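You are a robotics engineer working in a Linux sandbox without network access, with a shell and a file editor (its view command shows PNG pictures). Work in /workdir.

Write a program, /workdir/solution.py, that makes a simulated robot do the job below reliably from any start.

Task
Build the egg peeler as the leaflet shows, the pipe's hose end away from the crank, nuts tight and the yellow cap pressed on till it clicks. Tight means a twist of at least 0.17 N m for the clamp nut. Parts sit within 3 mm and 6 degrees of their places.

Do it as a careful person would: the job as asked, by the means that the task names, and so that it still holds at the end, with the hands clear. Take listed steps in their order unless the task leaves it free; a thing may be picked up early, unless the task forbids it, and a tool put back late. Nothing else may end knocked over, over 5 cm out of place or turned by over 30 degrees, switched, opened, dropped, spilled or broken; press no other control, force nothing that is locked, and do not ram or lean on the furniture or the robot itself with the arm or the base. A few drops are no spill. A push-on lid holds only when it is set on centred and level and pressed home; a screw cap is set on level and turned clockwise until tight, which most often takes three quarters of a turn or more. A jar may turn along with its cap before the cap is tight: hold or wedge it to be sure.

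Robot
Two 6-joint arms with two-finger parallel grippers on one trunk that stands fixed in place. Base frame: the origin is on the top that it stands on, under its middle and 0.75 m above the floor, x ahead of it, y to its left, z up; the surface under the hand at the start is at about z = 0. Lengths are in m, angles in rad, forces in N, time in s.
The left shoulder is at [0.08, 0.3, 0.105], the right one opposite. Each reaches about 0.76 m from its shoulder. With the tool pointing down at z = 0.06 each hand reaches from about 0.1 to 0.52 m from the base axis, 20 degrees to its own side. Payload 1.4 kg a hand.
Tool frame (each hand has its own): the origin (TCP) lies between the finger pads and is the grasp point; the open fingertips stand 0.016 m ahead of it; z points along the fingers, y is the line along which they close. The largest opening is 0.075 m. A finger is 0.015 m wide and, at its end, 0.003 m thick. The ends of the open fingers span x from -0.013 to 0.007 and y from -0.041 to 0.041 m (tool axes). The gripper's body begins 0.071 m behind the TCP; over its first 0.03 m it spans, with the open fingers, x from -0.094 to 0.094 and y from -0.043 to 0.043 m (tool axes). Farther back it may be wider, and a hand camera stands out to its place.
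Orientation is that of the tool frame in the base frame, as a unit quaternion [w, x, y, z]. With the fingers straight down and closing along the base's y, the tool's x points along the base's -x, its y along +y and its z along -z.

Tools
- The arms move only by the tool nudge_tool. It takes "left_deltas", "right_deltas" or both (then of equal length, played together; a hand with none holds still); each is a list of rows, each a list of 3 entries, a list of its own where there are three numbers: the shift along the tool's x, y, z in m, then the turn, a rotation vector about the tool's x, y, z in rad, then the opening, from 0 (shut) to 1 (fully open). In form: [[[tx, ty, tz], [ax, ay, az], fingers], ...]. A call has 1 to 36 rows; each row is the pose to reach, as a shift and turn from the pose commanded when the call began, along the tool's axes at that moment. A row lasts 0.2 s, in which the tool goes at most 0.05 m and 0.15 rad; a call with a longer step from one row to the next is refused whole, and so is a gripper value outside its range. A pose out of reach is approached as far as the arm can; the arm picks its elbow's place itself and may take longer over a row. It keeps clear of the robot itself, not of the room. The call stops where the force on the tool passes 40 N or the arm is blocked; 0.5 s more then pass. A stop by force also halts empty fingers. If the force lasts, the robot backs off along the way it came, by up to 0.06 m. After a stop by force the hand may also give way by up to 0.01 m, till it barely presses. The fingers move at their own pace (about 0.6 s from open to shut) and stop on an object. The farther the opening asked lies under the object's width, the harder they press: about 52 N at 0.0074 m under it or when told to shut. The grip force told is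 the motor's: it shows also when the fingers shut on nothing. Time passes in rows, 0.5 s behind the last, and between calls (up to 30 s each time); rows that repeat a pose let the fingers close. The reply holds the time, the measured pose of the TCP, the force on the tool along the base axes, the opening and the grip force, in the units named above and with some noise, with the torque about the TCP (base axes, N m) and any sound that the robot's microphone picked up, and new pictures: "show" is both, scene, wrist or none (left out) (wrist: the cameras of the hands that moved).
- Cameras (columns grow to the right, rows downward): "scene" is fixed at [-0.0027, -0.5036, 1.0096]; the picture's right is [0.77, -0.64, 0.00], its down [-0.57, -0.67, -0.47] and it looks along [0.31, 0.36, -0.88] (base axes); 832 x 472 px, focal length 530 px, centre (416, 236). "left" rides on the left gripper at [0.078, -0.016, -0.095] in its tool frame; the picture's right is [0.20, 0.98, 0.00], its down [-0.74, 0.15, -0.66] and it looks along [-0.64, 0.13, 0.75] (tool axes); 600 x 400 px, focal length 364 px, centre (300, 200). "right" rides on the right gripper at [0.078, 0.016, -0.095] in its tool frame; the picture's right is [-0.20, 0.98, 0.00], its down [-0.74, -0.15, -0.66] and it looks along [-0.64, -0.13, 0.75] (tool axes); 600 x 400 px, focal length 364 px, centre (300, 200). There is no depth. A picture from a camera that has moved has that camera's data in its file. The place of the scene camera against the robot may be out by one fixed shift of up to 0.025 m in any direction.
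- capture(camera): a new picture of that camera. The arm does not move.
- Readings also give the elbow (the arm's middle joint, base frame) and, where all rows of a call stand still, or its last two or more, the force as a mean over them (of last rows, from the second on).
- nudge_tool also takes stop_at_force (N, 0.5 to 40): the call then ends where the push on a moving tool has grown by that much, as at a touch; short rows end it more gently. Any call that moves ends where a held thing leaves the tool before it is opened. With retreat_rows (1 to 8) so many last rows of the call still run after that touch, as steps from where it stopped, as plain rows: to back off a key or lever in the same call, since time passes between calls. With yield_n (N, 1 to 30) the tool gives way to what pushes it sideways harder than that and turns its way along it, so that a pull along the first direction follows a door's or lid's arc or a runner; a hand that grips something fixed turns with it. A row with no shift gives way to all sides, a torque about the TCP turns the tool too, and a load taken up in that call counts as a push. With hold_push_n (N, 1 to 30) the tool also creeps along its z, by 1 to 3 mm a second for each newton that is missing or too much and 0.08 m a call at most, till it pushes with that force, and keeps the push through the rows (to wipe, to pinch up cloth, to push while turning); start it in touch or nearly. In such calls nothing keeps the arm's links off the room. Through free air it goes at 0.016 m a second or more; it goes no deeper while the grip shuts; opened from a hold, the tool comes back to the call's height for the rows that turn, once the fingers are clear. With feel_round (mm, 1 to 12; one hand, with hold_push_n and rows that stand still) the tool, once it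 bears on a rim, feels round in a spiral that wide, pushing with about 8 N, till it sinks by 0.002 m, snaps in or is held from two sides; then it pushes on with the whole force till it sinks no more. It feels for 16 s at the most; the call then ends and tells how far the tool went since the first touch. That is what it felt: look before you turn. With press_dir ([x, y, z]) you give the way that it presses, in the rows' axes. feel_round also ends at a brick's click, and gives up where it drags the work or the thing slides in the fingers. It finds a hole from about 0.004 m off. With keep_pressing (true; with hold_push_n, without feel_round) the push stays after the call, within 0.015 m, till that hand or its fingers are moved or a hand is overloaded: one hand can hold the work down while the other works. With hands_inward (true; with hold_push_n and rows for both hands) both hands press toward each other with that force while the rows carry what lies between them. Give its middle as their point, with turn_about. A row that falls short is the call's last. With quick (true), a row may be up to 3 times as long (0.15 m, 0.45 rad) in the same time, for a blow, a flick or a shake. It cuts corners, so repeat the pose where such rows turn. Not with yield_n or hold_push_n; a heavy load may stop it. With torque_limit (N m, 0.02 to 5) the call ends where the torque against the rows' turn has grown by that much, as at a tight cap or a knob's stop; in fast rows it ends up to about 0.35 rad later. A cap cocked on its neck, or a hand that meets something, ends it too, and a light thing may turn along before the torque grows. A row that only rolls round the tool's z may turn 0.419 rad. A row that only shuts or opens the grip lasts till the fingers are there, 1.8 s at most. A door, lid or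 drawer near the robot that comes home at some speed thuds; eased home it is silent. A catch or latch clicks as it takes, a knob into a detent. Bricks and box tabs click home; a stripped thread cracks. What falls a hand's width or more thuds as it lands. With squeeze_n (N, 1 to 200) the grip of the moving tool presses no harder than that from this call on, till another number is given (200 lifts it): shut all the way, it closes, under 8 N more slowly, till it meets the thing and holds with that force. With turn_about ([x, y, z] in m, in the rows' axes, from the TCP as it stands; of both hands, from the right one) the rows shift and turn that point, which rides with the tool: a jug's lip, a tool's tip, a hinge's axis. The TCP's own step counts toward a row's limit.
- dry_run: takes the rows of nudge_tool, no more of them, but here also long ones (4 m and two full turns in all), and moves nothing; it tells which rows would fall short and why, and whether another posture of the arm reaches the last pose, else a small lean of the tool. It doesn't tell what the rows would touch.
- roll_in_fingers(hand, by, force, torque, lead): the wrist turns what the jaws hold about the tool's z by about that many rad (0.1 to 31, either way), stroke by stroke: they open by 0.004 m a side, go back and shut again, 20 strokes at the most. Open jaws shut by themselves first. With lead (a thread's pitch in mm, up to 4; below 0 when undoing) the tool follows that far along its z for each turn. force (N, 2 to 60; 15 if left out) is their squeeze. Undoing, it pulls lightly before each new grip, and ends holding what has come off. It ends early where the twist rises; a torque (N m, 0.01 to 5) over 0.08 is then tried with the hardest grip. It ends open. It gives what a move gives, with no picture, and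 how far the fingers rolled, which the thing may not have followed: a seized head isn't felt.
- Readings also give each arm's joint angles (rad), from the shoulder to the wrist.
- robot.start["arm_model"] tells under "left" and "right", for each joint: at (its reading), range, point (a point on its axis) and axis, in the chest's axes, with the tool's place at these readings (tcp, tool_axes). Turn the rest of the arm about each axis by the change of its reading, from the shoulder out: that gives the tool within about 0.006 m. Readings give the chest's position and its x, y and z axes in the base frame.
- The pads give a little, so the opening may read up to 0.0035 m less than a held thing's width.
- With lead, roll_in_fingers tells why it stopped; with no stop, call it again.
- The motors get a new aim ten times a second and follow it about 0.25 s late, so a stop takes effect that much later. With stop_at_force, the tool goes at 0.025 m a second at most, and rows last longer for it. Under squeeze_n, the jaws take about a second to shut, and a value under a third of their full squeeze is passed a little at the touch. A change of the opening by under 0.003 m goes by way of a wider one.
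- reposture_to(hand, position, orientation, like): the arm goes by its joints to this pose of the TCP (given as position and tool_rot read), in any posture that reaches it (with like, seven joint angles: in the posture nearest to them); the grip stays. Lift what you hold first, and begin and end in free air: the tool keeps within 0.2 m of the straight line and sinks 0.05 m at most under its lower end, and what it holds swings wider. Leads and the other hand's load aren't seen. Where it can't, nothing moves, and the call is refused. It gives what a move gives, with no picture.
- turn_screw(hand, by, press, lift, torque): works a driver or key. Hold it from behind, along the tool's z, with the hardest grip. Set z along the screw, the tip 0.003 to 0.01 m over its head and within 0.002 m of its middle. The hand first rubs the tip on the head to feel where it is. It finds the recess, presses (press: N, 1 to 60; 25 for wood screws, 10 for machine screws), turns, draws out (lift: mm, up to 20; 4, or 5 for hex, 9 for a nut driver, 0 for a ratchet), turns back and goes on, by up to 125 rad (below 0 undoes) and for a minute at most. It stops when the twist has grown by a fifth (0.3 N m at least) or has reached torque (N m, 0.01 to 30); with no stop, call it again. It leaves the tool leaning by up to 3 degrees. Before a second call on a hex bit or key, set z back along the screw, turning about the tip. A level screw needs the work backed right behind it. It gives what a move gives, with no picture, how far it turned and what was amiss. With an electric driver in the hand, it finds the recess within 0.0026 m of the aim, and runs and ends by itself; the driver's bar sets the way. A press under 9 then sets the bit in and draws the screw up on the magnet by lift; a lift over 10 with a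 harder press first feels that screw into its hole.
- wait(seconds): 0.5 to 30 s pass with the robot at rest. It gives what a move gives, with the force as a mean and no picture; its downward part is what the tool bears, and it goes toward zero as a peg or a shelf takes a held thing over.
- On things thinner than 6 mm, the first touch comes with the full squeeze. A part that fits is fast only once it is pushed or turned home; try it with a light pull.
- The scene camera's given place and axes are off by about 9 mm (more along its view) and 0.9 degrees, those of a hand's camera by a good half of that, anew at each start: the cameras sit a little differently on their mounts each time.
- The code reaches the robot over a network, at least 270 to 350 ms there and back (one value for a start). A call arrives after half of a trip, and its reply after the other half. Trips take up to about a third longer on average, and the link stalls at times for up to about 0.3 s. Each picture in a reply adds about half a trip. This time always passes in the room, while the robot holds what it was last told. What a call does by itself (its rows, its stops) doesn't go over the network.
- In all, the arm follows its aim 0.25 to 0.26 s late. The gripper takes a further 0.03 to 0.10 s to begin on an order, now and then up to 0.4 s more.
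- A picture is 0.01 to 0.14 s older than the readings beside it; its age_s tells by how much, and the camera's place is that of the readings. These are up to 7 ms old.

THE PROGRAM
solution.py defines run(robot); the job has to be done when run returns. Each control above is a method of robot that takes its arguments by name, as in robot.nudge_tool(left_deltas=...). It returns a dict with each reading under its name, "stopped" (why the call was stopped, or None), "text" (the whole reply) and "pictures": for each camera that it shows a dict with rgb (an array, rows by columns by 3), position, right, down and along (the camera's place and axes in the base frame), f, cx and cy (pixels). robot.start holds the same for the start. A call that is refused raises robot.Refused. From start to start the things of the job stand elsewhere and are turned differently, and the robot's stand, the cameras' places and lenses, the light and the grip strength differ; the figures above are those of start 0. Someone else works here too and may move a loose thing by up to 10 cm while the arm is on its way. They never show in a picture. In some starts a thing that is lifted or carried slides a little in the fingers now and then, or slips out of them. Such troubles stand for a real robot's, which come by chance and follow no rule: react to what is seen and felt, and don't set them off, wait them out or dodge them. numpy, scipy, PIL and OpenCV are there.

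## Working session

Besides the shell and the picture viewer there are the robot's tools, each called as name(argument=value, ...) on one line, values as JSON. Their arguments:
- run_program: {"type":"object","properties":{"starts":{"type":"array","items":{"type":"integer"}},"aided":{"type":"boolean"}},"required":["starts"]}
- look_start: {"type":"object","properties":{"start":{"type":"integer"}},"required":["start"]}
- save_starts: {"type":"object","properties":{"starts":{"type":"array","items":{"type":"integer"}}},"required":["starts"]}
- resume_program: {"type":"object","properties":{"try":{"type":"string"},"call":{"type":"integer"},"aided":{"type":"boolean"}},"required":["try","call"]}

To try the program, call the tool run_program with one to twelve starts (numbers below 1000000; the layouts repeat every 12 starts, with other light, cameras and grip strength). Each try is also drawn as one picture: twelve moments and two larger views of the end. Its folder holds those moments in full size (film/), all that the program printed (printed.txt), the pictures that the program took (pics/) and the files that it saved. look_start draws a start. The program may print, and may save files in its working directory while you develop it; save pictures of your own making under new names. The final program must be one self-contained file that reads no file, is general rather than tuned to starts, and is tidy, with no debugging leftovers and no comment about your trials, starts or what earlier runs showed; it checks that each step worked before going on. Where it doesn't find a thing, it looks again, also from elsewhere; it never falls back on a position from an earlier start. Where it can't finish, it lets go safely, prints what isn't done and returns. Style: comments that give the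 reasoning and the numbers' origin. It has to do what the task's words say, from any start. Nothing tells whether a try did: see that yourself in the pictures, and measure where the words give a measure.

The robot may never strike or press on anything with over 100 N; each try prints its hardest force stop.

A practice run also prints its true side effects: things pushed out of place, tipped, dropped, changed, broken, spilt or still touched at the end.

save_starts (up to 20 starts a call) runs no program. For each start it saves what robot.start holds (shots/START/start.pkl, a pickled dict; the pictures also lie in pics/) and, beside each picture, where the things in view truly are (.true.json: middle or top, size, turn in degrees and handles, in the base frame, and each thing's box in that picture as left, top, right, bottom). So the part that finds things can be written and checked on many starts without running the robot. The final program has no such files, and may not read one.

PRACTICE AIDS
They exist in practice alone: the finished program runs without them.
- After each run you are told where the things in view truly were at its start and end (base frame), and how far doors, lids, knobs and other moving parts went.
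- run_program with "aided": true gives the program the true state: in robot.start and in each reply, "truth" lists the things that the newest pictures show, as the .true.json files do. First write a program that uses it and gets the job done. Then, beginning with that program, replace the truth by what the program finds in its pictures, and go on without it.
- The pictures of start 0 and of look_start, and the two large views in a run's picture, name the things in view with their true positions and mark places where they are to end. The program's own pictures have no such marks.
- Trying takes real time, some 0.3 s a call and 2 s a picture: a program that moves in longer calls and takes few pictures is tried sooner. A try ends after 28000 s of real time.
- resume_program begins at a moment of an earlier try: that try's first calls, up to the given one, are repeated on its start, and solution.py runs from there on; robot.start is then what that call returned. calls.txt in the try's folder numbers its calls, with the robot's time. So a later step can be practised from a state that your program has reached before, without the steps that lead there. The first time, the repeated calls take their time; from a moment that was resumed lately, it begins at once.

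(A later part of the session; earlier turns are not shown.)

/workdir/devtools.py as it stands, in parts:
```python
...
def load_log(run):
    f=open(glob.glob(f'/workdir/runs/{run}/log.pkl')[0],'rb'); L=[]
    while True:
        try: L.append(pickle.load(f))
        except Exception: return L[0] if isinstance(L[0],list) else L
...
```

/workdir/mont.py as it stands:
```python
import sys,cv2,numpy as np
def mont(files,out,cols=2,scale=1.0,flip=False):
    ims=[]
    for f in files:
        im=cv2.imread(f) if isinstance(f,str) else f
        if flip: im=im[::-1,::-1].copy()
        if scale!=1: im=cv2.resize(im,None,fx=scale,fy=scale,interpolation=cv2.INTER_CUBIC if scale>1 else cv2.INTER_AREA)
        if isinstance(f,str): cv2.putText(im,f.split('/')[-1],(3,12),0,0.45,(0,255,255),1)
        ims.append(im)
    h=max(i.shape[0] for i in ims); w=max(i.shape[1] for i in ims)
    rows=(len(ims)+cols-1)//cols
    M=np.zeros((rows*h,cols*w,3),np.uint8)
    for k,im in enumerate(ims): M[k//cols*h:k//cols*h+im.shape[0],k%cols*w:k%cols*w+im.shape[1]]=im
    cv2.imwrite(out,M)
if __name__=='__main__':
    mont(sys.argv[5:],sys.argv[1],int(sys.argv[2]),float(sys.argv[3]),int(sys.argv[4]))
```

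```bash
cd /workdir; python summ.py 029; ls runs/029_start9 runs/029_start9/film; grep -n "pipe" runs/027_start2/printed.txt | head; sed -n 60,165p src/b_models.py
```

```text
== 029_start1 survey 192s lack [] 
 37/210s pan L5 d63.8 d63.0 d63.5 d64.2 d62.7 d63.3 d63.2 d33.8 d1.5 ok0.62(-1.1 0.2 0.2) 
 129/364s block L0 d1.9 ok0.69(-0.8 -0.1 1.4) 
 161/429s block R1 d0.2 ok0.65(-0.4 -0.5 0.4) 
 197/503s roller L0 d0.1 ok0.76(-0.1 -0.1 0.2) 
 227/556s roller L7 !!240:the frame is not where it was 
 265/645s roller L8 d1.5 ok0.84(-1.0 0.0 0.5) 
 290/696s clamp R0 <300:load 0.62 31mm 2d> !!307:the hand does not get where it should 
 324/754s clamp R1 d0.4 ok0.58(0.5 0.3 0.5) !!360:the bearing clamp is not where it was 
 374/888s clamp R9> 
 395/940s clamp L1 !!400:the hand does not get where it should 
 406/966s clamp R2 <420:load 0.56 23mm 2d> d0.8 ok0.71(0.2 -0.3 0.9) 
 439/1035s nut L2 d-1.7 ok0.70(0.8 -0.3 -0.4) Tl135 
 474/1118s nut R2 d-1.2 ok0.83(0.5 0.3 0.1) Tr135 
 511/1205s nut R1 d-0.3 ok0.75(-0.1 0.6 1.2) Tr90 
 551/1293s nut L1 d2.4 ok0.71(0.4 -0.8 2.2) Tl90 
 587/1376s guard R0 d0.2 ok0.95(0.4 -0.0 -0.4) 
 625/1450s guard R1 d-1.3 ok0.93(0.1 0.0 -0.7) 
 662/1527s spacer R0 d6.8 d6.5 d7.3 d7.1 d7.0 d6.7 d5.5 d6.2 d6.6 d5.7 d6.2 d6.0 d6.4 d6.6 d5.7 !!791:the spacer does not go onto its seat 
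 807/1771s spacer R0 d-0.3 ok0.86(-0.2 -0.1 0.5) 
 835/1827s wheel R0 d-2.0 ok0.67(-0.2 -1.2 -1.8) 
 868/1891s cap R1 d-0.8 [887:snap] 
 895/1952s pipe L0 d-0.9 ok0.69(-0.3 0.0 0.5) 
 end 919 1992
== 029_start4 survey 197s lack [] 
 43/223s pan L5> 
 64/271s pan R2 d-1.1 ok0.60(-0.8 -0.3 -0.2) 
 103/348s block L1 d0.7 ok0.64(-0.9 -0.4 1.1) 
 150/490s block L4> 
 171/539s block R0 d2.2 ok0.67(-0.5 -0.6 2.1) 
 204/602s roller L1 d0.8 ok0.91(-0.3 0.1 0.9) 
 236/665s roller L5 d1.1 ok0.94(0.3 0.5 0.8) 
 263/722s clamp R0 !!266:the bearing clamp is not where it was 
 283/790s clamp R0 d1.1 ok0.72(0.7 0.3 0.5) !!314:the bearing clamp is not where it was 
 329/924s clamp L1 d1.1 ok0.53(0.3 0.1 0.7) 
 370/1010s nut R1 d-1.2 ok0.81(-0.3 -0.3 0.3) Tr135 
 412/1110s nut R1 d-2.0 ok0.79(0.1 -0.7 -0.7) Tr135 
 450/1210s nut R2 !!459:the hand does not get where it should 
 464/1238s nut R2 d-1.6 ok0.80(0.0 -0.0 -0.5) Tr67 !!500:no hand can take the clamp nut !!506:no hand can take the clamp nut !!512:no hand can take the clamp nut !!519:no hand can take the clamp nut !!527:no hand can take the clamp nut !!534:no hand can take the clamp nut !!545:no hand can take the clamp nut !!552:no hand can take the clamp nut !!559:no hand can take the clamp nut !!565:no hand can take the clamp nut !!571:no hand can take the clamp nut !!583:no hand can take the clamp nut !!589:no hand can take the clamp nut !!595:no hand can take the clamp nut !!604:no hand can take the clamp nut !!610:no hand can take the clamp nut !!616:no hand can take the clamp nut !!622:no hand can take the clamp nut !!629:no hand can take the clamp nut !!635:no hand can take the clamp nut 
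 end 635 1921
== 029_start7 survey 168s lack [] 
 37/181s pan L0 d-0.5 ok0.68(-0.3 -1.1 -0.3) 
 68/240s block L0 d-0.1 ok0.65(-0.3 -0.2 0.6) 
 95/296s block L1 d-0.7 ok0.68(-0.2 0.5 -0.9) 
 130/367s roller L0 d-0.1 ok0.92(0.3 0.1 -0.2) 
 155/415s roller L5 d-0.2 ok0.94(-0.0 0.5 0.3) 
 183/463s clamp L0 d3.3 ok0.73(0.1 -0.1 -0.9) 
 210/513s clamp L1 d-0.6 ok0.74(-0.5 0.4 0.6) 
 245/588s nut L1 d-0.4 ok0.80(0.0 -0.0 0.6) Tl135 
 280/673s nut L1 d-1.4 ok0.78(0.4 -0.2 -0.5) Tl112 
 317/760s nut L2 d-0.1 ok0.67(0.1 0.3 0.4) Tl67 
 366/866s nut R3 d0.2 ok0.73(-0.4 0.3 0.2) Tl105 
 406/961s guard L4 d18.9 !!460:the side guard does not go onto its seat 
 477/1091s guard L1 d0.2 ok0.95(-0.0 -0.2 0.4) !!515:the side guard is not where it was 
 525/1206s guard R4> 
 550/1259s guard L0 d-0.2 ok0.95(0.0 -0.6 1.1) 
 586/1324s spacer L0 d1.0 ok0.89(-0.5 -0.0 1.1) 
 616/1384s wheel R4> <628:load 0.61 0mm 4d> 
 638/1431s wheel L0 d-0.7 ok0.71(0.3 1.1 -0.2) 
 671/1498s cap L1 d0.0 [693:snap] 
 698/1545s pipe L0 d-0.9 d1.2 ok0.75(-0.2 0.0 -0.8) 
 end 731 1600
== 029_start9 survey 201s lack [] 
 47/221s pan L0 d33.6 d-1.1 ok0.59(0.7 0.5 -1.1) 
 89/304s block L1 d-0.4 ok0.68(-1.2 0.5 0.4) 
 116/352s block L2 d0.1 ok0.76(-0.1 0.3 0.2) 
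 148/411s roller L0 d0.5 ok0.78(-0.2 -0.1 1.2) 
 178/469s roller L4 d1.8 ok0.94(0.3 -0.2 1.6) 
 207/527s clamp R0 d1.9 ok0.71(0.5 -0.5 0.8) 
 251/636s clamp L8 <262:load 0.35 1mm 9d> <265:load 0.50 7mm 6d> d0.3 ok0.81(0.1 0.5 0.9) 
 281/705s nut R1 d-0.2 ok0.78(0.1 0.7 0.7) Tl135 
 320/804s nut L2 d-0.8 ok0.73(0.0 0.1 -0.2) Tl135 
 358/891s nut L1 d0.2 ok0.79(-0.4 -0.3 1.2) Tl120 
 397/977s nut R8> <409:load 0.22 2mm 0d> <411:load 0.34 1mm 31d> !!415:the hand does not get where it should <418:load 0.34 1mm 1d> <421:load 0.34 1mm 1d> <424:load 0.28 3mm 0d> 
 434/1069s nut R3 <447:load 0.30 3mm 1d> <450:load 0.31 0mm 0d> !!454:the hand does not get where it should <460:load 0.25 2mm 0d> <463:load 0.22 2mm 0d> 
 473/1147s nut R8 !!476:the clamp nut is not where it was 
 485/1194s nut R1 d-0.7 ok0.78(-0.4 0.8 0.8) Tl90 
 528/1291s guard R1 d-0.1 ok0.92(0.1 0.0 -0.9) 
 563/1356s guard R1 d-1.8 ok0.78(-0.7 0.3 -1.1) 
 599/1423s spacer R0 d-0.6 ok0.79(-0.5 -0.1 0.2) 
 628/1481s wheel R1 d-2.5 ok0.68(-0.4 -0.9 -2.4) 
 657/1538s cap R1 d-0.3 [680:snap] 
 689/1609s pipe L2 d13.0 d10.0 d8.3 d6.7 d-1.6 ok0.63(-0.5 -0.2 -1.5) 
 end 746 1708
runs/029_start9:
calls.txt
film
film.png
log.pkl
notes.txt
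pics
printed.txt
solution.py

runs/029_start9/film:
00_0s.png
01_57s.png
02_140s.png
03_213s.png
04_302s.png
05_417s.png
06_575s.png
07_801s.png
08_1098s.png
09_1289s.png
10_1507s.png
11_1740s.png

def roller_shape(driven):
    """Its origin is in the middle of the rubber; the gears are toward +x."""
    solids = [shaft(12, (-73, 73)), shaft(13, (98.2, 106), False),
              shaft(4, (-99.5, 117.6 if driven else 98.2), False)]
    return Shape(solids + [shaft(8.5, (117.6, 127.5), False)] * driven)


def pipe_shape():
    """Its origin is midway between the collars; the hose end is toward -x."""
    return Shape([shaft(6, (-112.1, 93.6)), shaft(6.65, (-123.7, -112.1), False)]
                 + [shaft(9.2, (78 * s - 1.2, 78 * s + 1.2)) for s in BOTH])


def ring_shape(radius, height, hole):
    return Shape([post(0, 0, radius, (-height / 2, height / 2))],
                 [bore(0, 0, s * height / 2, hole) for s in BOTH])


def wheel_shape():
    """Its origin is on its axis, 10 mm over its underside; the handle is toward +x."""
    return Shape([post(0, 0, 40, (-10, -2)), post(0, 0, 11.9, (-2, 12)),
                  post(31, 0, 6.75, (-2, 30), False)], [bore(0, 0, z, 5.15) for z in (-10, 12)])


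def cap_shape():
    return Shape([post(0, 0, 9.9, (-8, 5))])


TRAY_RIM = Shape([box((152, 160), (-125, 125), (8, 29))])


def tray_shape(fittings):
    return Shape([box((-160, 160), (-125, 125), (0, 8)), *TRAY_RIM.solids, *fittings])


def cradles():
    places = [(x, y, 11) for x in (-11, 44) for y in (-73, 97)] + [(101, y, 13) for y in (-73, 50)]
    return [box((x - w, x + w), (y - 4, y + 4), (8, 30), False) for x, y, w in places]


def pegs():
    return ([post(-133, y, 2.5, (8, 17), False) for y in (-90, -30, 30, 90)]
            + [post(-12, 80, 4, (8, 19), False), post(69, -74, 4, (8, 19), False)]
            + [box((x - 8.5, x + 8.5), (y - 4.5, y + 4.5), (8, 20), False) for x in (55, 110) for y in (4, 96)])


def leaflet_shape():
    """An A3 sheet on a stand, leaning back by 29 degrees; the origin is under its lower edge."""
    return Shape([hull([(x + back, y, z) for x, z in ((0, 2), (147, 267)) for back in (0, 2) for y in (-210, 210)])])


class Kind:
    """A kind of thing. `ups` are the directions of its own that can point up when it lies loose;
    `spin` is the axis about which it is round, `flips` those of half turns that leave it alike.
    `facing` marks furnishings, which are set up with their front toward the robot. A `weight` (N)
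    is given where it is enough to pull the arm down."""

    def __init__(self, name, shape, colour, count=1, ups=(EZ,), spin=None, flips=(), facing=False, weight=0.0):
        self.name, self.shape, self.colour, self.count = name, shape, colour, count
        self.spin, self.facing, self.weight = spin, facing, weight
        self.twins = [np.eye(4)] + [turn(axis, np.pi) for axis in flips]
        self.radius = np.linalg.norm(shape.corners, axis=1).max()
        self.rests = [pose(swing(up, EZ), (0, 0, -(shape.corners @ unit(up)).min())) for up in ups]

    def nearest(self, T, other):
        """Of the poses that look just like T, the one that is turned least against `other`."""
        options = [T @ twin for twin in self.twins]
        if self.spin is not None:
            options = [pose(swing(other[:3, :3] @ self.spin, A[:3, :3] @ self.spin) @ other[:3, :3], A[:3, 3])
                       for A in options]
        return max(options, key=lambda A: np.trace(A[:3, :3].T @ other[:3, :3]))

    def rest_like(self, T):
        """The way of lying that T comes nearest to."""
        return min(self.rests, key=lambda rest: min(self.apart(turn(EZ, angle) @ pose(rest[:3, :3]), pose(T[:3, :3]))
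                                                    for angle in np.arange(0, 360, 30) * DEG))

    def apart(self, T, other):
        """About how far the points of this kind of thing lie apart in two poses."""
        step = gap_between(self.nearest(T, other), other)
        return np.linalg.norm(step[:3]) + self.radius * np.linalg.norm(step[3:])


FRAME = Kind("frame", frame_shape(), "green")
PAN = Kind("shell pan", pan_shape(), "yellow", 1, (EZ, -EZ, EY), flips=[EZ], weight=0.4)
BLOCK = Kind("bearing block", block_shape(), "pale", 2, (EZ, -EZ, EX), flips=[EZ])
DRIVE = Kind("drive roller", roller_shape(True), "orange", spin=EX, weight=1.45)
IDLER = Kind("idle roller", roller_shape(False), "blue", spin=EX, weight=1.4)
CLAMP = Kind("bearing clamp", clamp_shape(), "pale", 2, (EZ, EX - 0.13 * EZ), flips=[EZ])
NUT = Kind("clamp nut", ring_shape(11.4, 14, 3.1), "dark", 4, (EZ, EX), EZ, [EX])
GUARD = Kind("side guard", Shape([box((-68.6, 68.6), (-1.9, 1.9), (-20.8, 20.8))]), "red", 2,
             (EZ, EY), flips=[EX, EY, EZ])
SPACER = Kind("spacer", ring_shape(11, 26, 5.4), "pale", 1, (EZ, EX), EZ, [EX])
WHEEL = Kind("crank wheel", wheel_shape(), "teal", 1, (EZ, -EZ - 0.41 * EX))
CAP = Kind("spindle cap", cap_shape(), "yellow", 1, (EZ, EX), EZ)
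PIPE = Kind("spray pipe", pipe_shape(), "copper", spin=EX, weight=0.4)
PARTS = (PAN, BLOCK, DRIVE, IDLER, CLAMP, NUT, GUARD, SPACER, WHEEL, CAP, PIPE)
TRAY = Kind("tray", tray_shape([]), "wood", 2, facing=True)
FITTED_TRAYS = {"left": tray_shape(cradles()), "right": tray_shape(pegs())}
LEAFLET = Kind("leaflet", leaflet_shape(), "pale", facing=True)
WALL = Shape([box((188, 230), (-700, 700), (0, 500))])  # behind the leaflet, in its axes

# Where the long parts lie on the trays while they are in their cradles and holders (mm).
CRADLED = {DRIVE: [(-11, 12, 26)], IDLER: [(44, 12.5, 26)], PIPE: [(101, -12.7, 28)],
           GUARD: [(55, 50, 31), (110, 50, 31)]}
```

View /workdir/runs/029_start9/film.png

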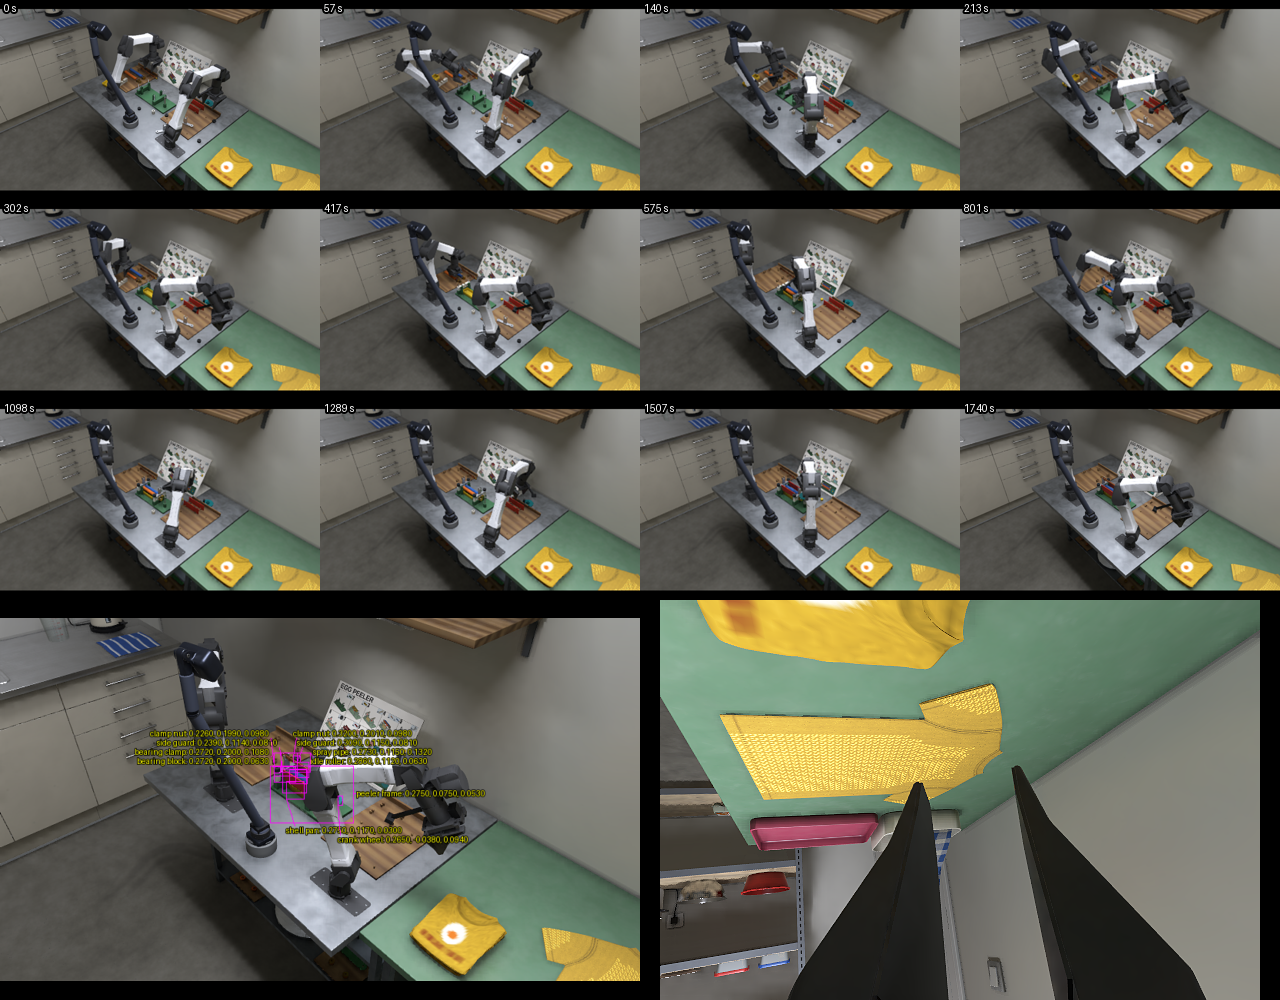

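```bash
cd /workdir; cat show.py; sed -n '/^68[0-9] /,$p' runs/029_start9/notes.txt; ls runs/029_start9/pics | tail -12
```

```text
from devtools import *
import mont
# usage: show.py [-s scale] [-c cols] [-z x0,y0,x1,y1] run:call ...   draws the believed scene over the pictures
a=sys.argv[1:]; opt={'-s':'1','-c':'2','-z':'0,0,600,400','-d':'1'}
while a[0] in opt: opt[a[0]]=a[1]; a=a[2:]
s=float(opt['-s']); x0,y0,x1,y1=(int(int(v)*s) for v in opt['-z'].split(',')); Ls={}; ims=[]
for x in a:
    if ':' in x: run,x=x.split(':')
    if run not in Ls: Ls[run]=load_log(run)
    L=Ls[run]; J,V=state(L,int(x)); n=J.reply['call'][0]
    later=[r for r in L[1:] if 'job' in r and r['call'][0]>n]
    for v in V:
        items=[(J.scene.assembly(),J.scene.frame.pose)]+[(t.shape,t.pose) for t in J.scene.things if t.kind in PARTS and t.seat is None and not t.held]+v.arm.held(v)
        im=draw(v,[],s,0.8)
        if opt['-d']=='1':
            for sh,T in items:
                E,_=v.edges_of(sh,T,[it for it in items[1:] if it[0] is not sh],2500)
                col=(0,255,255) if v.arm.load and sh is v.arm.load.shape else (255,0,255)
                for u in (v.pixels(apply(T,E[:,:3]))+0.5)*s-0.5: cv2.circle(im,tuple(int(x) for x in np.round(u*16)),7,col,-1,cv2.LINE_AA,4)
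        im=im[y0:y1,x0:x1].copy(); cv2.putText(im,f'{run[-7:]}:{n}{v.arm.hand[0]}',(3,14),0,0.5,(0,255,0),1); ims.append(im)
mont.mont(ims,'v/a.png',int(opt['-c']))
680 1586    ! snap 
680 1586   press 10 [-0.2 0.2 10.0] [-0.9 -1.0 0.5 -0.1 0.1 -0.0] snap 
683 1591 STAGE 9 done rss 584
689 1609  see spray pipe left 0.69 0.54 [-7.8 -3.3 -1.0 1.1 0.0 -0.0]
689 1609 PICK spray pipe left 2.06 [450.5 374.7 17.2] [-1.9 0.0 10.5] [0.4 1.9 -9.8] False
693 1615  see spray pipe left 0.60 0.36 [0.6 -4.2 1.4 1.0 -0.0 -0.2]
697 1622  gap 10.50 12.00 off [-0.1 0.5 -0.4 0.0 -0.0 0.2]
701 1637   load 0.86 0.20 [0.4 0.1 1.3 0.1 0.5 0.6]
701 1637   frame 0.52 0.39 [-1.1 -0.9 -0.3 0.0 -0.2 -0.0]
703 1640   load 0.82 0.20 [0.1 0.2 0.5 -0.0 -0.3 -0.1]
703 1640   frame 0.51 0.39 [0.4 -0.1 -0.1 0.0 -0.0 -0.0]
704 1642   off [0.1 -0.2 -0.1 -0.0 -0.0 0.2]
707 1647  down [-0.1 -5.1 13.0 -0.9 -0.0 -0.2] [-0.2 1.2 2.4] 
708 1648   load 0.83 0.20 [0.1 0.1 0.4 -0.0 0.3 -0.1]
714 1658  down [0.3 -10.7 10.0 -1.2 -0.0 -0.1] [-0.5 0.3 2.9] 
715 1659   load 0.84 0.20 [0.1 0.1 0.4 -0.0 -0.6 -0.1]
720 1666   load 0.87 0.20 [0.2 0.0 0.5 -0.0 1.1 -0.1]
720 1666   frame 0.52 0.39 [0.8 0.1 -0.3 0.0 0.0 0.1]
722 1670   load 0.85 0.20 [0.0 0.1 0.1 -0.0 -0.3 -0.1]
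722 1670   frame 0.55 0.39 [-0.0 0.1 0.0 0.0 -0.1 -0.0]
723 1671   off [-0.1 -0.1 -0.1 0.1 0.0 0.2]
727 1678  down [0.3 -4.5 8.3 -1.1 -0.0 -0.2] [0.8 0.8 1.7] 
728 1679   load 0.85 0.20 [0.2 0.0 0.5 -0.0 -0.0 -0.0]
734 1689  down [0.2 -5.9 6.7 -1.0 -0.0 -0.0] [-0.2 0.6 2.8] 
735 1690   load 0.85 0.20 [0.1 0.1 0.3 -0.0 -0.7 -0.0]
741 1700  down [-0.7 -0.6 -1.6 0.3 0.0 -0.1] [0.5 -0.2 3.2] 
742 1701   load 0.82 0.21 [0.1 0.1 0.2 -0.0 -0.1 -0.0]
746 1708   frame 0.57 0.41 [-0.8 -0.2 -0.1 0.1 -0.0 -0.2]
746 1708  seated spray pipe 0.63 0.37 [-0.5 -0.2 -1.5 -1.7 -0.0 -0.4]
746 1708 STAGE 10 done rss 584
819_left.json
819_left.png
823_left.json
823_left.png
827_left.json
827_left.png
827_right.json
827_right.png
829_left.json
829_left.png
829_right.json
829_right.png
```

```bash
cd /workdir; python show.py -s 1.2 -c 2 029_start9:689 693 703 746 && echo ok
```

```text
ok
```

View /workdir/v/a.png

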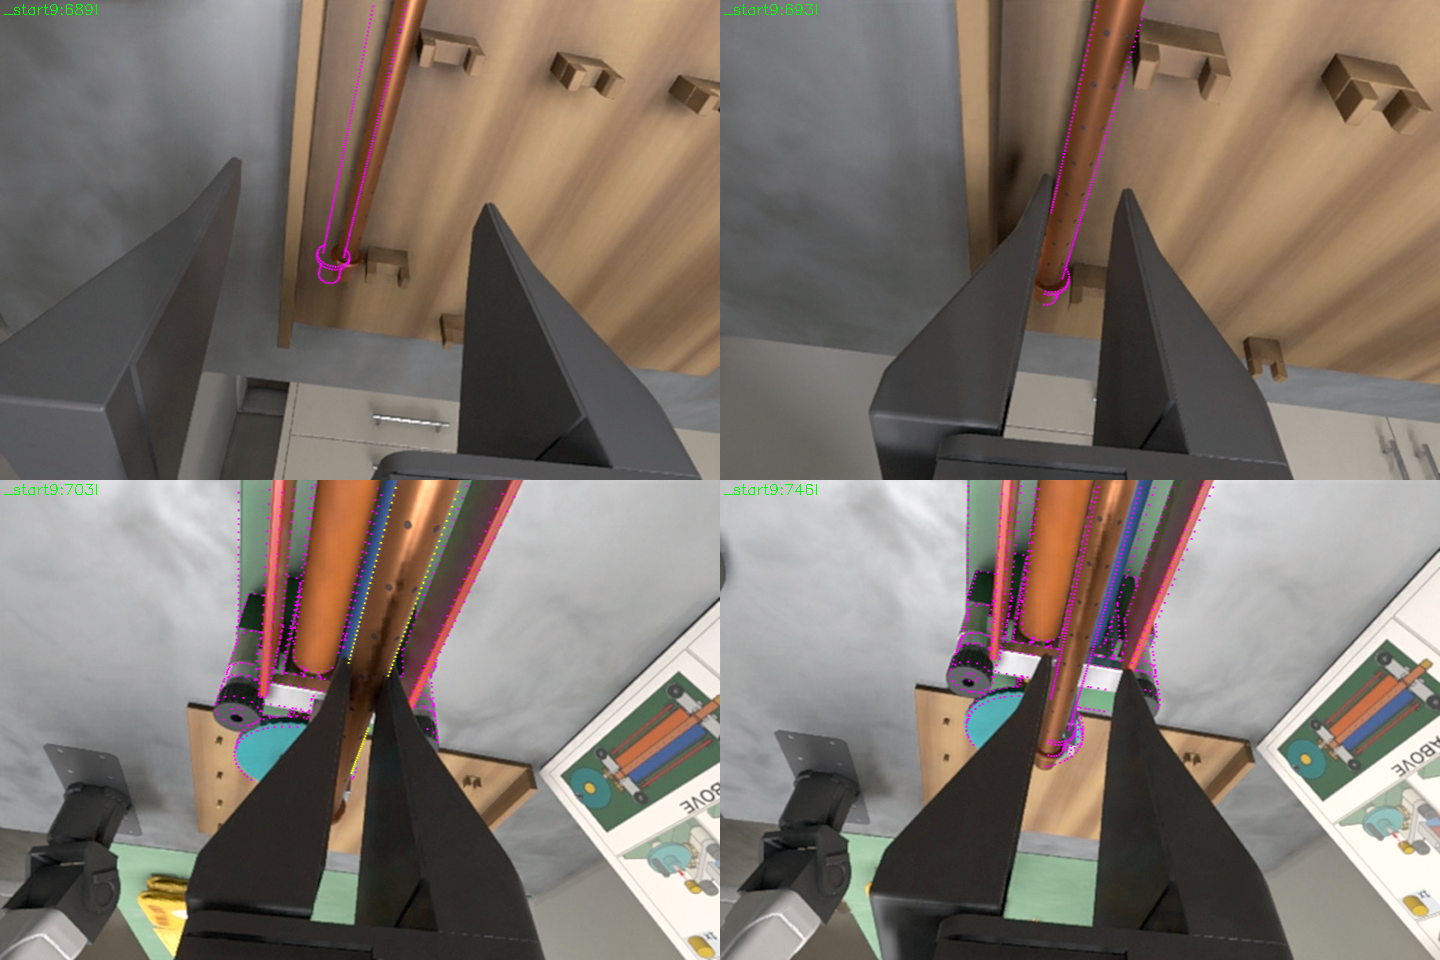

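```bash
cd /workdir; cat > t63.py <<'E'
from devtools import *
def hist(run,name,a=0,b=10**6):
    L=load_log(run); last=None
    for r in L[1:]:
        if not a<=r['call'][0]<=b: continue
        T=[(tuple(np.round(np.array(t['centre'])*1000).astype(int).tolist()),t['yaw'],t.get('tilt')) for t in r.get('truth',[]) if name in t['name']]
        if T and r.get('pictures') and T!=last: print(r['call'][0],T); last=T
if __name__=='__main__': hist(sys.argv[1],sys.argv[2],*map(int,sys.argv[3:]))
E
python t63.py 029_start9 pipe; python show.py -s 4 -c 2 -z 220,170,380,290 029_start9:689 693 && echo ok; cat src/c_vision.py
```

```text
2 [((458, 363, 18), 88.0, 0)]
56 [((451, 363, 18), 88.0, 44)]
158 [((451, 363, 18), 88.0, 43)]
187 [((451, 363, 18), 88.0, 41)]
701 [((277, 125, 180), -88.0, 38)]
703 [((275, 124, 150), -88.0, 38)]
708 [((274, 118, 145), -88.0, 38)]
715 [((275, 114, 140), -88.0, 37)]
720 [((272, 121, 182), -88.0, 37)]
722 [((274, 122, 151), -88.0, 37)]
728 [((275, 118, 141), -89.0, 36)]
735 [((274, 116, 140), -88.0, 36)]
742 [((273, 122, 132), -89.0, 35)]
746 [((273, 115, 132), -89.0, 34)]
ok


# ---------------------------------------------------------------- the gripper as the camera sees it

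# Corners of one finger's outline in the tool frame (mm), with y counted from its pad.
FINGER_OUTLINE = np.array([(-52.7, 2.27, -37.45), (-7.04, -0.39, 13.75), (4.67, 0.19, 16.38),
                           (5.92, 2.58, 16.25), (6.21, 7.4, -11.79), (6.36, 22.69, -48.73)])
FINGER_TIP = [(-7, 0, 14), (5, 0, 16.3), (-7, 2.6, 14), (6, 2.6, 16.3),
              (-30, 0, -12), (6.2, 0, -12), (-30, 4, -12), (6.2, 7.4, -12)]
FINGER_ROOT = FINGER_TIP[4:] + [(-82, 0, -70), (6.4, 0, -70), (-82, 8, -70), (6.4, 32, -70)]
FINGER = {side: Shape([hull(np.array(corners) * [1, side, 1]) for corners in (FINGER_TIP, FINGER_ROOT)])
          for side in BOTH}


def fingers_at(tool, gap):
    return [(FINGER[side], tool @ shift(y=side * gap / 2)) for side in BOTH]


class FingerOutline:
    """The edges of the open fingers that stand out against any background."""

    def __init__(self, gap):
        corners = [(FINGER_OUTLINE * [1, side, 1]) * MM + [0, side * gap / 2, 0] for side in BOTH]
        self.edges = np.vstack([line_points(a, b) for row in corners for a, b in zip(row, row[1:])])

    def outline(self, eye):
        return self.edges

    def hides(self, X, eye):
        return np.zeros(len(X), bool)


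# ---------------------------------------------------------------- pictures

# Colours as (hue, spread of hue, least saturation). Hue and saturation are the angle and the
# length of (log red/green, log blue/green), which do not depend on the brightness.
HUES = {"green": (-140, 28, 0.18), "yellow": (-80, 15, 0.42), "orange": (-46, 14, 0.68),
        "copper": (-44, 18, 0.55), "blue": (128, 28, 0.25), "red": (-6, 22, 0.35),
        "teal": (174, 22, 0.16), "wood": (-52, 16, 0.3)}


def ramp(x, low, high):
    return np.clip((x - low) / (high - low), 0, 1)


def gradients(image):
    """Gradients of brightness and of two colour differences, relative to the local brightness."""
    image = cv2.GaussianBlur(image, (0, 0), 0.7)
    grey = image.mean(axis=2)
    layers = np.dstack([grey, image[..., 0] - image[..., 1], image[..., 2] - image[..., 1]])
    level = 32 * (cv2.GaussianBlur(grey, (0, 0), 6) + 30)[..., None]  # 32: the Scharr kernel's gain
    return cv2.Scharr(layers, -1, 1, 0) / level, cv2.Scharr(layers, -1, 0, 1) / level


def edge_maps(gx, gy, spread):
    """For eight directions, how clearly (0 to 1) an edge facing that way lies near each pixel."""
    xx, xy, yy = (gx ** 2).sum(2), (gx * gy).sum(2), (gy ** 2).sum(2)
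    maps = []
    for angle in np.arange(8) * np.pi / 8:
        c, s = np.float32([np.cos(angle), np.sin(angle)])
        along = np.maximum(xx * c * c + 2 * xy * c * s + yy * s * s, 0)
        power = along * (along / (xx + yy + 1e-9)) ** 6
        near = cv2.dilate(power / (power + 0.035 ** 2), np.ones((spread, spread), np.uint8))
        maps.append(cv2.GaussianBlur(near, (0, 0), spread / 3))
    return np.array(maps)


def direction_bin(normal):
    return np.round(np.arctan2(normal[..., 1], normal[..., 0]) * 8 / np.pi).astype(int) % 8


class View:
    """A picture of a hand camera, with the joint angles and the opening that it was taken at."""

    def __init__(self, picture, arm, joints, gap):
        self.arm, self.joints, self.gap = arm, joints, gap
        self.focal = picture["f"]
        self.centre = np.array([picture["cx"], picture["cy"]]) - 0.5
        image = picture["rgb"].astype(np.float32)
        self.height, self.width = image.shape[:2]
        # The table fills much of every picture and is grey: it gives the white balance.
        sample = image[::4, ::4].reshape(-1, 3) + 1
        grey = sample.mean(axis=1)
        plain = (np.ptp(sample, axis=1) < 0.25 * grey) & (grey > 50)
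        if plain.sum() > 200:
            image /= np.median(sample[plain] / grey[plain, None], axis=0)
        self.image = image
        self.gx, self.gy = gradients(image)
        self.refresh()

    def refresh(self):
        """Take the camera's place from the arm's present calibration."""
        self.tool = self.arm.true_tool(self.joints)
        self.pose = self.tool @ self.arm.mount
        self.eye = self.pose[:3, 3]
        self.fingers = fingers_at(self.tool, self.gap)

    def local(self, X):
        return (X - self.eye) @ self.pose[:3, :3]

    def pixels(self, X):
        X = self.local(X)
        return self.centre + self.focal * X[..., :2] / np.maximum(X[..., 2:], 1e-3)

    def frames(self, X):
        """Whether points fall into the picture; its lowest tenth shows the gripper's body."""
        u, v = np.moveaxis(self.pixels(X), -1, 0)
        return (u > 3) & (u < self.width - 4) & (v > 3) & (v < 0.9 * self.height)

    def shows(self, X, hiders=()):
        clear = self.frames(X)
        for shape, T in [*self.fingers, *hiders]:
            if clear.any():
                back = inv(T)
                clear[clear] = ~shape.hides(apply(back, X[clear]), apply(back, self.eye), 0.7 * MM)
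        return clear

    def edges_of(self, shape, T, hiders=(), most=1200):
        """The shape's edge points that are in sight, and their share of those facing the camera."""
        eye = apply(inv(T), self.eye)
        edges = shape.outline(eye)
        framed = self.frames(apply(T, edges[:, :3]))
        edges = thinned(edges[framed], most)
        edges = edges[~shape.hides(edges[:, :3], eye)]
        clear = self.shows(apply(T, edges[:, :3]), hiders)
        return edges[clear], framed.mean() * clear.sum() / max(len(edges), 1)

    def normals(self, X, tangents):
        """In the picture: unit normals of edges, and how little each edge is foreshortened."""
        X, tangents = self.local(X), tangents @ self.pose[:3, :3]
        along = tangents[:, :2] - X[:, :2] / X[:, 2:] * tangents[:, 2:]
        length = np.linalg.norm(along, axis=1) + 1e-9
        return np.c_[-along[:, 1], along[:, 0]] / length[:, None], np.minimum(length, 1)

    def crossings(self, uv, normal, reach):
        """Edges met along each normal: their offsets in pixels and their clearness, 0 to 1."""
        steps = np.arange(-reach, reach + 0.01, 0.5)
        us, vs = (np.float32(uv[:, [k]] + normal[:, [k]] * steps) for k in (0, 1))
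        gx, gy = (cv2.remap(g, us, vs, cv2.INTER_LINEAR) for g in (self.gx, self.gy))
        along = ((gx * normal[:, 0, None, None] + gy * normal[:, 1, None, None]) ** 2).sum(2)
        g = np.sqrt(along) * (along / ((gx ** 2 + gy ** 2).sum(2) + 1e-9)) ** 2
        before, g, after = g[:, :-2], g[:, 1:-1], g[:, 2:]
        peak = (g > before) & (g >= after)
        vertex = (before - after) / np.minimum(before - 2 * g + after, -1e-9)
        return steps[1:-1] + 0.25 * np.where(peak, vertex, 0), peak * g ** 2 / (g ** 2 + 0.03 ** 2)

    def colour_at(self, X, colour):
        uv = np.round(self.pixels(X)).astype(int)
        return likeness(self.image[uv[:, 1], uv[:, 0]], colour)


def likeness(rgb, colour):
    """How well, from 0 to 1, pixels agree with a named colour."""
    a, b = (np.log((rgb[..., k] + 8) / (rgb[..., 1] + 8)) for k in (0, 2))
    saturation, grey = np.hypot(a, b), rgb.mean(axis=-1)
    if colour == "pale":
        return ramp(saturation, 0.36, 0.24) * ramp(grey, 45, 95)
    if colour == "dark":
        return ramp(saturation, 0.3, 0.18) * ramp(grey, 150, 100)
    hue, spread, least = HUES[colour]
    off = np.abs(wrap(np.arctan2(b, a) - hue * DEG)) / DEG
    return ramp(off, 1.4 * spread, spread) * ramp(saturation, 0.8 * least, least)


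# ---------------------------------------------------------------- fitting a model to a picture

Match = namedtuple("Match", "pose score share certainty")


def leeway(level_mm, up_mm, tilt_deg, yaw_deg):
    """A prior on a pose, as the inverse of its variances."""
    return np.diag(1 / np.r_[np.array([level_mm, level_mm, up_mm]) * MM,
                             np.array([tilt_deg, tilt_deg, yaw_deg]) * DEG] ** 2)


def fit(view, shape, T, prior, blurs=(4, 2.5, 1.5, 0.8), hiders=(), expected=None):
    """Move a model until its edges lie on the picture's. Each edge point is drawn to the edges
    within about `blur` pixels; narrowing that step by step sheds the wrong ones."""
    expected = T if expected is None else expected
    for blur in blurs:
        edges, share = view.edges_of(shape, T, hiders)
        if len(edges) < 10:
            return Match(T, 0.0, 0.0, np.zeros((6, 6)))
        X = apply(T, edges[:, :3])
        start = view.pixels(X)
        normal, length = view.normals(X, edges[:, 3:] @ T[:3, :3].T)
        offsets, clearness = view.crossings(start, normal, np.ceil(2.5 * blur + 1))
        for _ in range(4):
            X = apply(T, edges[:, :3])
            moved = ((view.pixels(X) - start) * normal).sum(1)
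            pull = clearness * np.exp(-0.5 * ((offsets - moved[:, None]) / blur) ** 2)
            total = pull.sum(1) + 1e-9
            error = (pull * offsets).sum(1) / total - moved
            weight = total / (total + 0.15) * length * pull.max(1) / (2 * blur) ** 2
            local = view.local(X)
            slope = np.c_[normal, -(normal * local[:, :2]).sum(1) / local[:, 2]]
            slope = slope * view.focal / local[:, 2:] @ view.pose[:3, :3].T
            J = np.c_[slope, np.cross(X - T[:3, 3], slope)]
            certainty = (J * weight[:, None]).T @ J
            T = nudged(T, np.linalg.solve(certainty + prior,
                                          J.T @ (weight * error) + prior @ gap_between(expected, T)))
    return Match(T, (pull.max(1) * length).sum() / length.sum(), share, certainty)


def slid(view, shape, T, reach, hiders=()):
    """T, shifted across the line of sight by up to `reach` to where most of its edges find one."""
    edges, _ = view.edges_of(shape, T, hiders, 400)
    if len(edges) < 10:
        return T
    X = apply(T, edges[:, :3])
    uv, depth = view.pixels(X), view.local(X)[:, 2].mean()
    normal, length = view.normals(X, edges[:, 3:] @ T[:3, :3].T)
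    n = int(np.ceil(reach * view.focal / depth))
    low = np.maximum(uv.min(0).astype(int) - n - 4, 0)
    window = np.s_[low[1]:int(uv[:, 1].max()) + n + 5, low[0]:int(uv[:, 0].max()) + n + 5]
    maps = np.pad(edge_maps(view.gx[window], view.gy[window], 3), ((0, 0), (n, n), (n, n)),
                  constant_values=0.2)
    total = np.zeros((2 * n + 1, 2 * n + 1))
    for (u, v), k, weight in zip(np.round(uv - low).astype(int), direction_bin(normal), length):
        total += weight * maps[k, v:v + 2 * n + 1, u:u + 2 * n + 1]
    row, column = np.unravel_index(total.argmax(), total.shape)
    return shift(*view.pose[:3, :2] @ np.array([column - n, row - n]) * depth / view.focal) @ T


def measure_mount(view):
    """Where the camera sits on the gripper, from the outline of the open fingers."""
    outline = FingerOutline(view.gap)
    X = apply(view.tool, outline.edges[:, :3])
    inside = view.frames(X)
    X = X[inside]
    normal, _ = view.normals(X, outline.edges[inside, 3:] @ view.tool[:3, :3].T)
    maps = edge_maps(view.gx, view.gy, 3)
    shifts = np.array(list(itertools.product(np.arange(-18, 18.1, 1.5), repeat=3))) * MM
    uv = np.round(view.pixels(X[::2] + shifts[:, None])).astype(int)
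    uv = np.clip(uv, 0, [view.width - 1, view.height - 1])
    best = shifts[maps[direction_bin(normal[::2]), uv[..., 1], uv[..., 0]].mean(1).argmax()]
    view.fingers = []
    match = fit(view, outline, shift(*best) @ view.tool, leeway(5, 5, 0.3, 0.3), (3, 2, 1, 0.8))
    return inv(match.pose) @ view.pose, match.score


# ---------------------------------------------------------------- searching a picture

AREA_LOW, AREA_HIGH = np.array([-0.08, -0.8]), np.array([0.8, 0.8])  # all that the arms can reach
SEARCH_HEIGHT = 0.012
TILE = 32


class Overhead:
    """A picture redrawn as from straight above. There a thing keeps its size and, within one
    tile, its look wherever it lies, so a template can be slid over it cheaply."""

    def __init__(self, view, hiders=()):
        self.view = view
        self.low = np.maximum(view.eye[:2] - 0.52, AREA_LOW)
        high = np.minimum(view.eye[:2] + 0.52, AREA_HIGH)
        xs, ys = (self.low[k] + MM * np.arange((high[k] - self.low[k]) // (4 * MM) * 4) for k in (0, 1))
        X = np.stack([*np.meshgrid(xs, ys), np.full((len(ys), len(xs)), SEARCH_HEIGHT)], -1)
        uv = np.float32(view.pixels(X))
        image = cv2.remap(view.image, uv[..., 0], uv[..., 1], cv2.INTER_LINEAR,
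                          borderMode=cv2.BORDER_REPLICATE)
        coarse = X[::4, ::4]
        clear = view.shows(coarse.reshape(-1, 3), hiders).reshape(coarse.shape[:2])
        self.clear = cv2.erode(np.uint8(clear), np.ones((3, 3), np.uint8)).repeat(2, 0).repeat(2, 1) > 0
        self.image = image[::2, ::2].copy()
        self.edges = edge_maps(*gradients(image), 3)[:, ::2, ::2].copy()
        self.found = {}

    def layers(self, colour, step):
        """Eight edge maps and one of the colour, in cells of `step` times 2 mm. What is out of
        sight counts a little, as it speaks neither for nor against."""
        maps = np.concatenate([self.edges, likeness(self.image, colour)[None]])
        if step > 1:
            maps = np.array([cv2.dilate(m, np.ones((2 * step - 1,) * 2, np.uint8)) for m in maps])
        maps = np.where(self.clear, maps, 0.28)[:, ::step, ::step]
        return np.uint8(255 * maps)

    def search(self, kind, rest):
        """Rough poses of things of this kind that lie in its rest of that number, as (score, pose)."""
        if (kind, rest) not in self.found:
            found = self._search(kind, kind.rests[rest])
            self.found[kind, rest] = sorted(found, key=lambda entry: -entry[0])[:3 + 3 * kind.count]
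        return self.found[kind, rest]

    def _search(self, kind, rest):
        step = 2 if kind.radius > 0.14 else 1
        cell = 2 * MM * step
        layers = self.layers(kind.colour, step)
        margin = int(1.6 * kind.radius / cell) + 2 * TILE
        windows = sliding_window_view(np.pad(layers, ((0, 0), (margin, margin), (margin, margin)),
                                             constant_values=70), (TILE, TILE), axis=(1, 2))
        # Only tiles are tried around which there is some of the thing's colour next to edges.
        hint = np.float32((layers[8] > 128) & (layers[:8].max(0) > 150))
        hint = cv2.boxFilter(hint, -1, (TILE + int(0.7 * kind.radius / cell),) * 2, normalize=False)
        found = []
        for row, column in itertools.product(*(range(0, n - TILE // 2, TILE) for n in hint.shape)):
            middle = np.r_[self.low + cell * (np.array([column, row]) + TILE // 2), 0]
            if hint[row + TILE // 2, column + TILE // 2] < 0.8 * kind.radius / cell:
                continue
            poses = shift(*middle) @ headings_of(kind, rest, cell)
            scores = np.array([self._slide(kind, T, windows, cell, margin) for T in poses])
            for _ in range(min(kind.count, 3)):
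                k, v, u = np.unravel_index(scores.argmax(), scores.shape)
                place = shift(cell * (u - TILE // 2), cell * (v - TILE // 2))
                found.append((scores[k, v, u], place @ poses[k]))
                scores[:, max(v - 7, 0):v + 8, max(u - 7, 0):u + 8] = 0
        return found

    def _slide(self, kind, T, windows, cell, margin):
        eye = self.view.eye
        edges = facing_edges(kind, apply(inv(T), eye))
        X = apply(T, np.vstack([edges[:, :3], edges[:, :3] + MM * edges[:, 3:], kind.shape.body]))
        xy = eye[:2] + (X[:, :2] - eye[:2]) * (SEARCH_HEIGHT - eye[2]) / (X[:, 2:] - eye[2])
        n = len(edges)
        along = xy[n:2 * n] - xy[:n]
        cells = np.round((xy - self.low) / cell).astype(int) + margin - TILE // 2
        cells = np.clip(cells, 0, np.array(windows.shape[2:0:-1]) - 1)
        outline = windows[direction_bin(along[:, ::-1] * [-1, 1]), cells[:n, 1], cells[:n, 0]]
        colour = windows[8, cells[2 * n:, 1], cells[2 * n:, 0]]
        return (outline.sum(0, np.uint16) / (255 * n)
                * (0.4 + 0.6 * colour.sum(0, np.uint16) / (255 * len(colour))))


def headings_of(kind, rest, cell):
    """A way of lying, turned in steps that move the thing's ends by under two cells."""
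    if kind.spin is not None and abs(rest[2, :3] @ kind.spin) > 0.99:
        return rest[None]
    if kind.facing:
        return turns(2, np.arange(-30, 31, 3) * DEG) @ rest
    span = np.pi if any(rest[2, :3] @ twin[:3, :3] @ rest[2, :3] > 0.99 for twin in kind.twins[1:]) \
        else 2 * np.pi
    n = int(np.ceil(span * kind.radius / (2.6 * cell)))
    return turns(2, np.arange(n) * span / n) @ rest


FACING_EDGES = {}


def facing_edges(kind, eye):
    """Up to 80 edge points seen from about that direction; kept, as many directions recur."""
    direction = np.round(unit(eye) * 5)
    key = (kind.name, *direction)
    if key not in FACING_EDGES:
        eye = 0.4 * unit(direction)
        edges = kind.shape.outline(eye)
        edges = thinned(edges, 500)
        edges = edges[~kind.shape.hides(edges[:, :3], eye) & (np.abs(edges[:, 3:] @ unit(eye)) < 0.85)]
        FACING_EDGES[key] = thinned(edges, 80)
    return FACING_EDGES[key]
```

View /workdir/v/a.png

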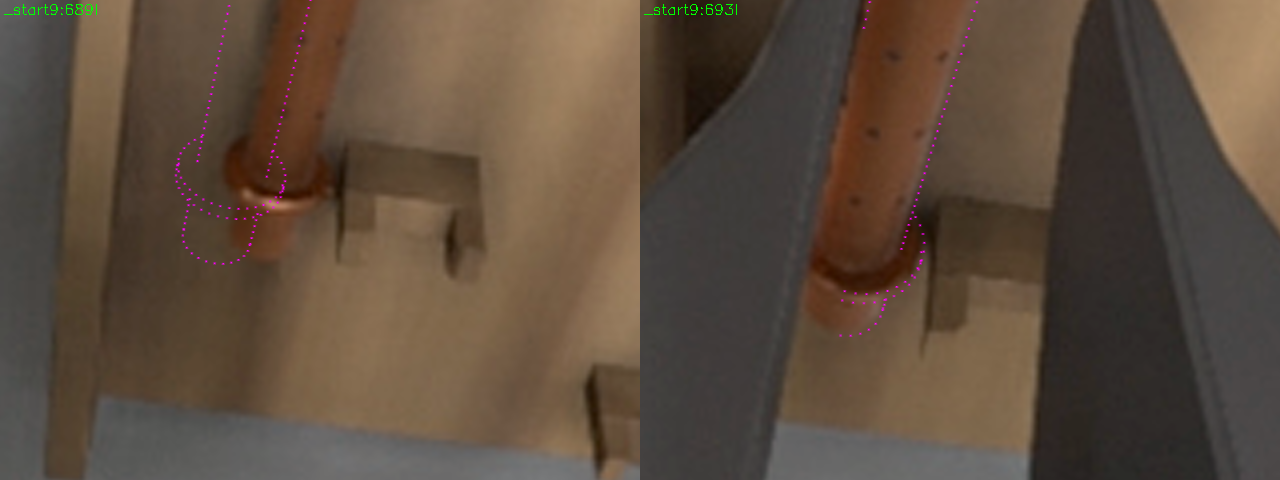

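```bash
cd /workdir; p(){ awk -v a=$2 -v b=$3 '$1>=a && $1<=b' runs/$1/notes.txt | cut -c1-${4:-150}; echo; }; p 029_start4 495 520; p 029_start4 255 283;  p 029_start4 305 330; p 029_start4 450 464; python t63.py 029_start4 "bearing clamp" 0 330;  python t63.py 029_start4 "nut" 495 520
```

```text
496 1305    stroke 66.98 [-1.6 4.9 0.2] 21.80 0.02 
498 1311    stroke 67.36 [-2.8 5.3 -0.4] 20.50 0.03 
500 1316 TROUBLE no hand can take the clamp nut
506 1338 TROUBLE no hand can take the clamp nut
512 1369 TROUBLE no hand can take the clamp nut
519 1402 TROUBLE no hand can take the clamp nut

255 702   load 0.87 0.41 [0.1 -0.1 -0.4 0.0 0.1 0.1]
259 709   frame 0.58 0.33 [-0.2 0.1 0.1 0.0 -0.0 -0.1]
259 709  seated idle roller 0.94 0.47 [0.3 0.5 0.8 1.0 0.3 0.4]
259 709 STAGE 3 done rss 553
263 722  see bearing clamp right 0.39 0.77 [1.1 -1.1 0.0 -0.3 -0.2 -0.1]
263 722 PICK bearing clamp right 0.29 [113.6 -473.2 20.0] [0.0 -2.7 11.6] [-0.5 -1.8 -9.8] False
266 727  see bearing clamp right 0.32 0.77 [-0.2 -0.5 -0.1 0.0 -0.3 0.3]
266 727 TROUBLE the bearing clamp is not where it was
283 790  see bearing clamp right 0.43 0.78 [-0.4 -3.1 -0.1 -0.5 0.8 0.7]
283 790 PICK bearing clamp right 0.29 [114.4 -472.8 20.1] [0.0 -2.7 11.6] [-0.5 -1.8 -9.8] False

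308 836   frame 0.72 0.25 [-0.8 -1.0 -0.5 -0.3 0.6 -0.1]
308 836  seated bearing clamp 0.72 0.71 [0.7 0.3 0.5 0.3 -1.6 0.1]
314 855  see bearing clamp left 0.33 0.37 [-1.5 6.3 -1.3 -0.8 -0.8 0.7]
314 855 TROUBLE the bearing clamp is not where it was
329 924  see bearing clamp left 0.40 0.40 [-2.0 6.7 0.8 -1.5 -0.7 0.6]
329 924 PICK bearing clamp left 1.37 [183.1 -284.7 20.2] [0.0 4.1 9.8] [0.5 -6.6 -7.5] False

450 1210  see clamp nut right 0.81 1.00 [1.1 -0.6 1.6 0.6 -0.3 0.0]
450 1210 PICK clamp nut right 2.14 [326.3 -231.1 16.4] [1.8 -0.5 11.0] [-3.3 0.9 -9.4] False
453 1218  see clamp nut right 0.83 1.00 [-1.9 1.1 0.6 -0.1 0.2 -0.0]
459 1228    settle [-1.8 -0.1 -4.8 -0.2 0.7 -0.0] [1.2 4.5 17.5 11.9 -1.5 3.9] [-0.4 0.0 6.1] [-0.3 -5.4 -0.6] 
459 1228 TROUBLE the hand does not get where it should
464 1238  see clamp nut right 0.85 1.00 [0.7 -0.5 0.8 -0.1 -0.0 0.0]
464 1238 PICK clamp nut right 1.80 [325.1 -230.4 17.9] [-4.0 -4.0 9.7] [2.4 2.4 -9.4] False

2 [((185, -292, 32), 3.0, 0), ((111, -471, 32), 164.0, 0)]
292 [((185, -292, 32), 3.0, 0), ((419, -117, 167), -73.0, 1)]
295 [((185, -292, 32), 3.0, 0), ((420, -117, 134), -72.0, 1)]
304 [((185, -292, 32), 3.0, 0), ((421, -117, 108), -72.0, 0)]
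503 [((466, -103, 98), -82.0, 0), ((325, 31, 98), -37.0, 0), ((376, -132, 98), -155.0, 0)]
```

```bash
cd /workdir; grep SURVEYED runs/029_start4/notes.txt; python show.py -s 1 -c 2 029_start4:263 266 314 329 459 512 && echo ok
```

```text
38 197 SURVEYED [('frame', 384, 1, 0.0), ('leaflet', 552, 14, np.float64(0.7)), ('tray', 381, 311, np.float64(0.68)), ('tray', 381, -320, np.float64(0.61)), ('roller', 371, 322, np.float64(0.57)), ('roller', 427, 322, np.float64(0.56)), ('pan', 191, 281, np.float64(0.6)), ('guard', 491, -269, np.float64(0.84)), ('guard', 436, -269, np.float64(0.82)), ('block', 346, 471, np.float64(0.64)), ('block', 318, 248, np.float64(0.63)), ('wheel', 409, -442, np.float64(0.71)), ('spacer', 600, -246, np.float64(0.64)), ('nut', 244, 39, np.float64(0.79)), ('nut', 325, -230, np.float64(0.76)), ('nut', 217, -495, np.float64(0.72)), ('nut', 662, -244, np.float64(0.62)), ('cap', 206, -80, np.float64(0.88)), ('clamp', 112, -472, np.float64(0.55)), ('pipe', 482, 298, np.float64(0.55)), ('clamp', 184, -292, np.float64(0.69))] lack []
ok
```

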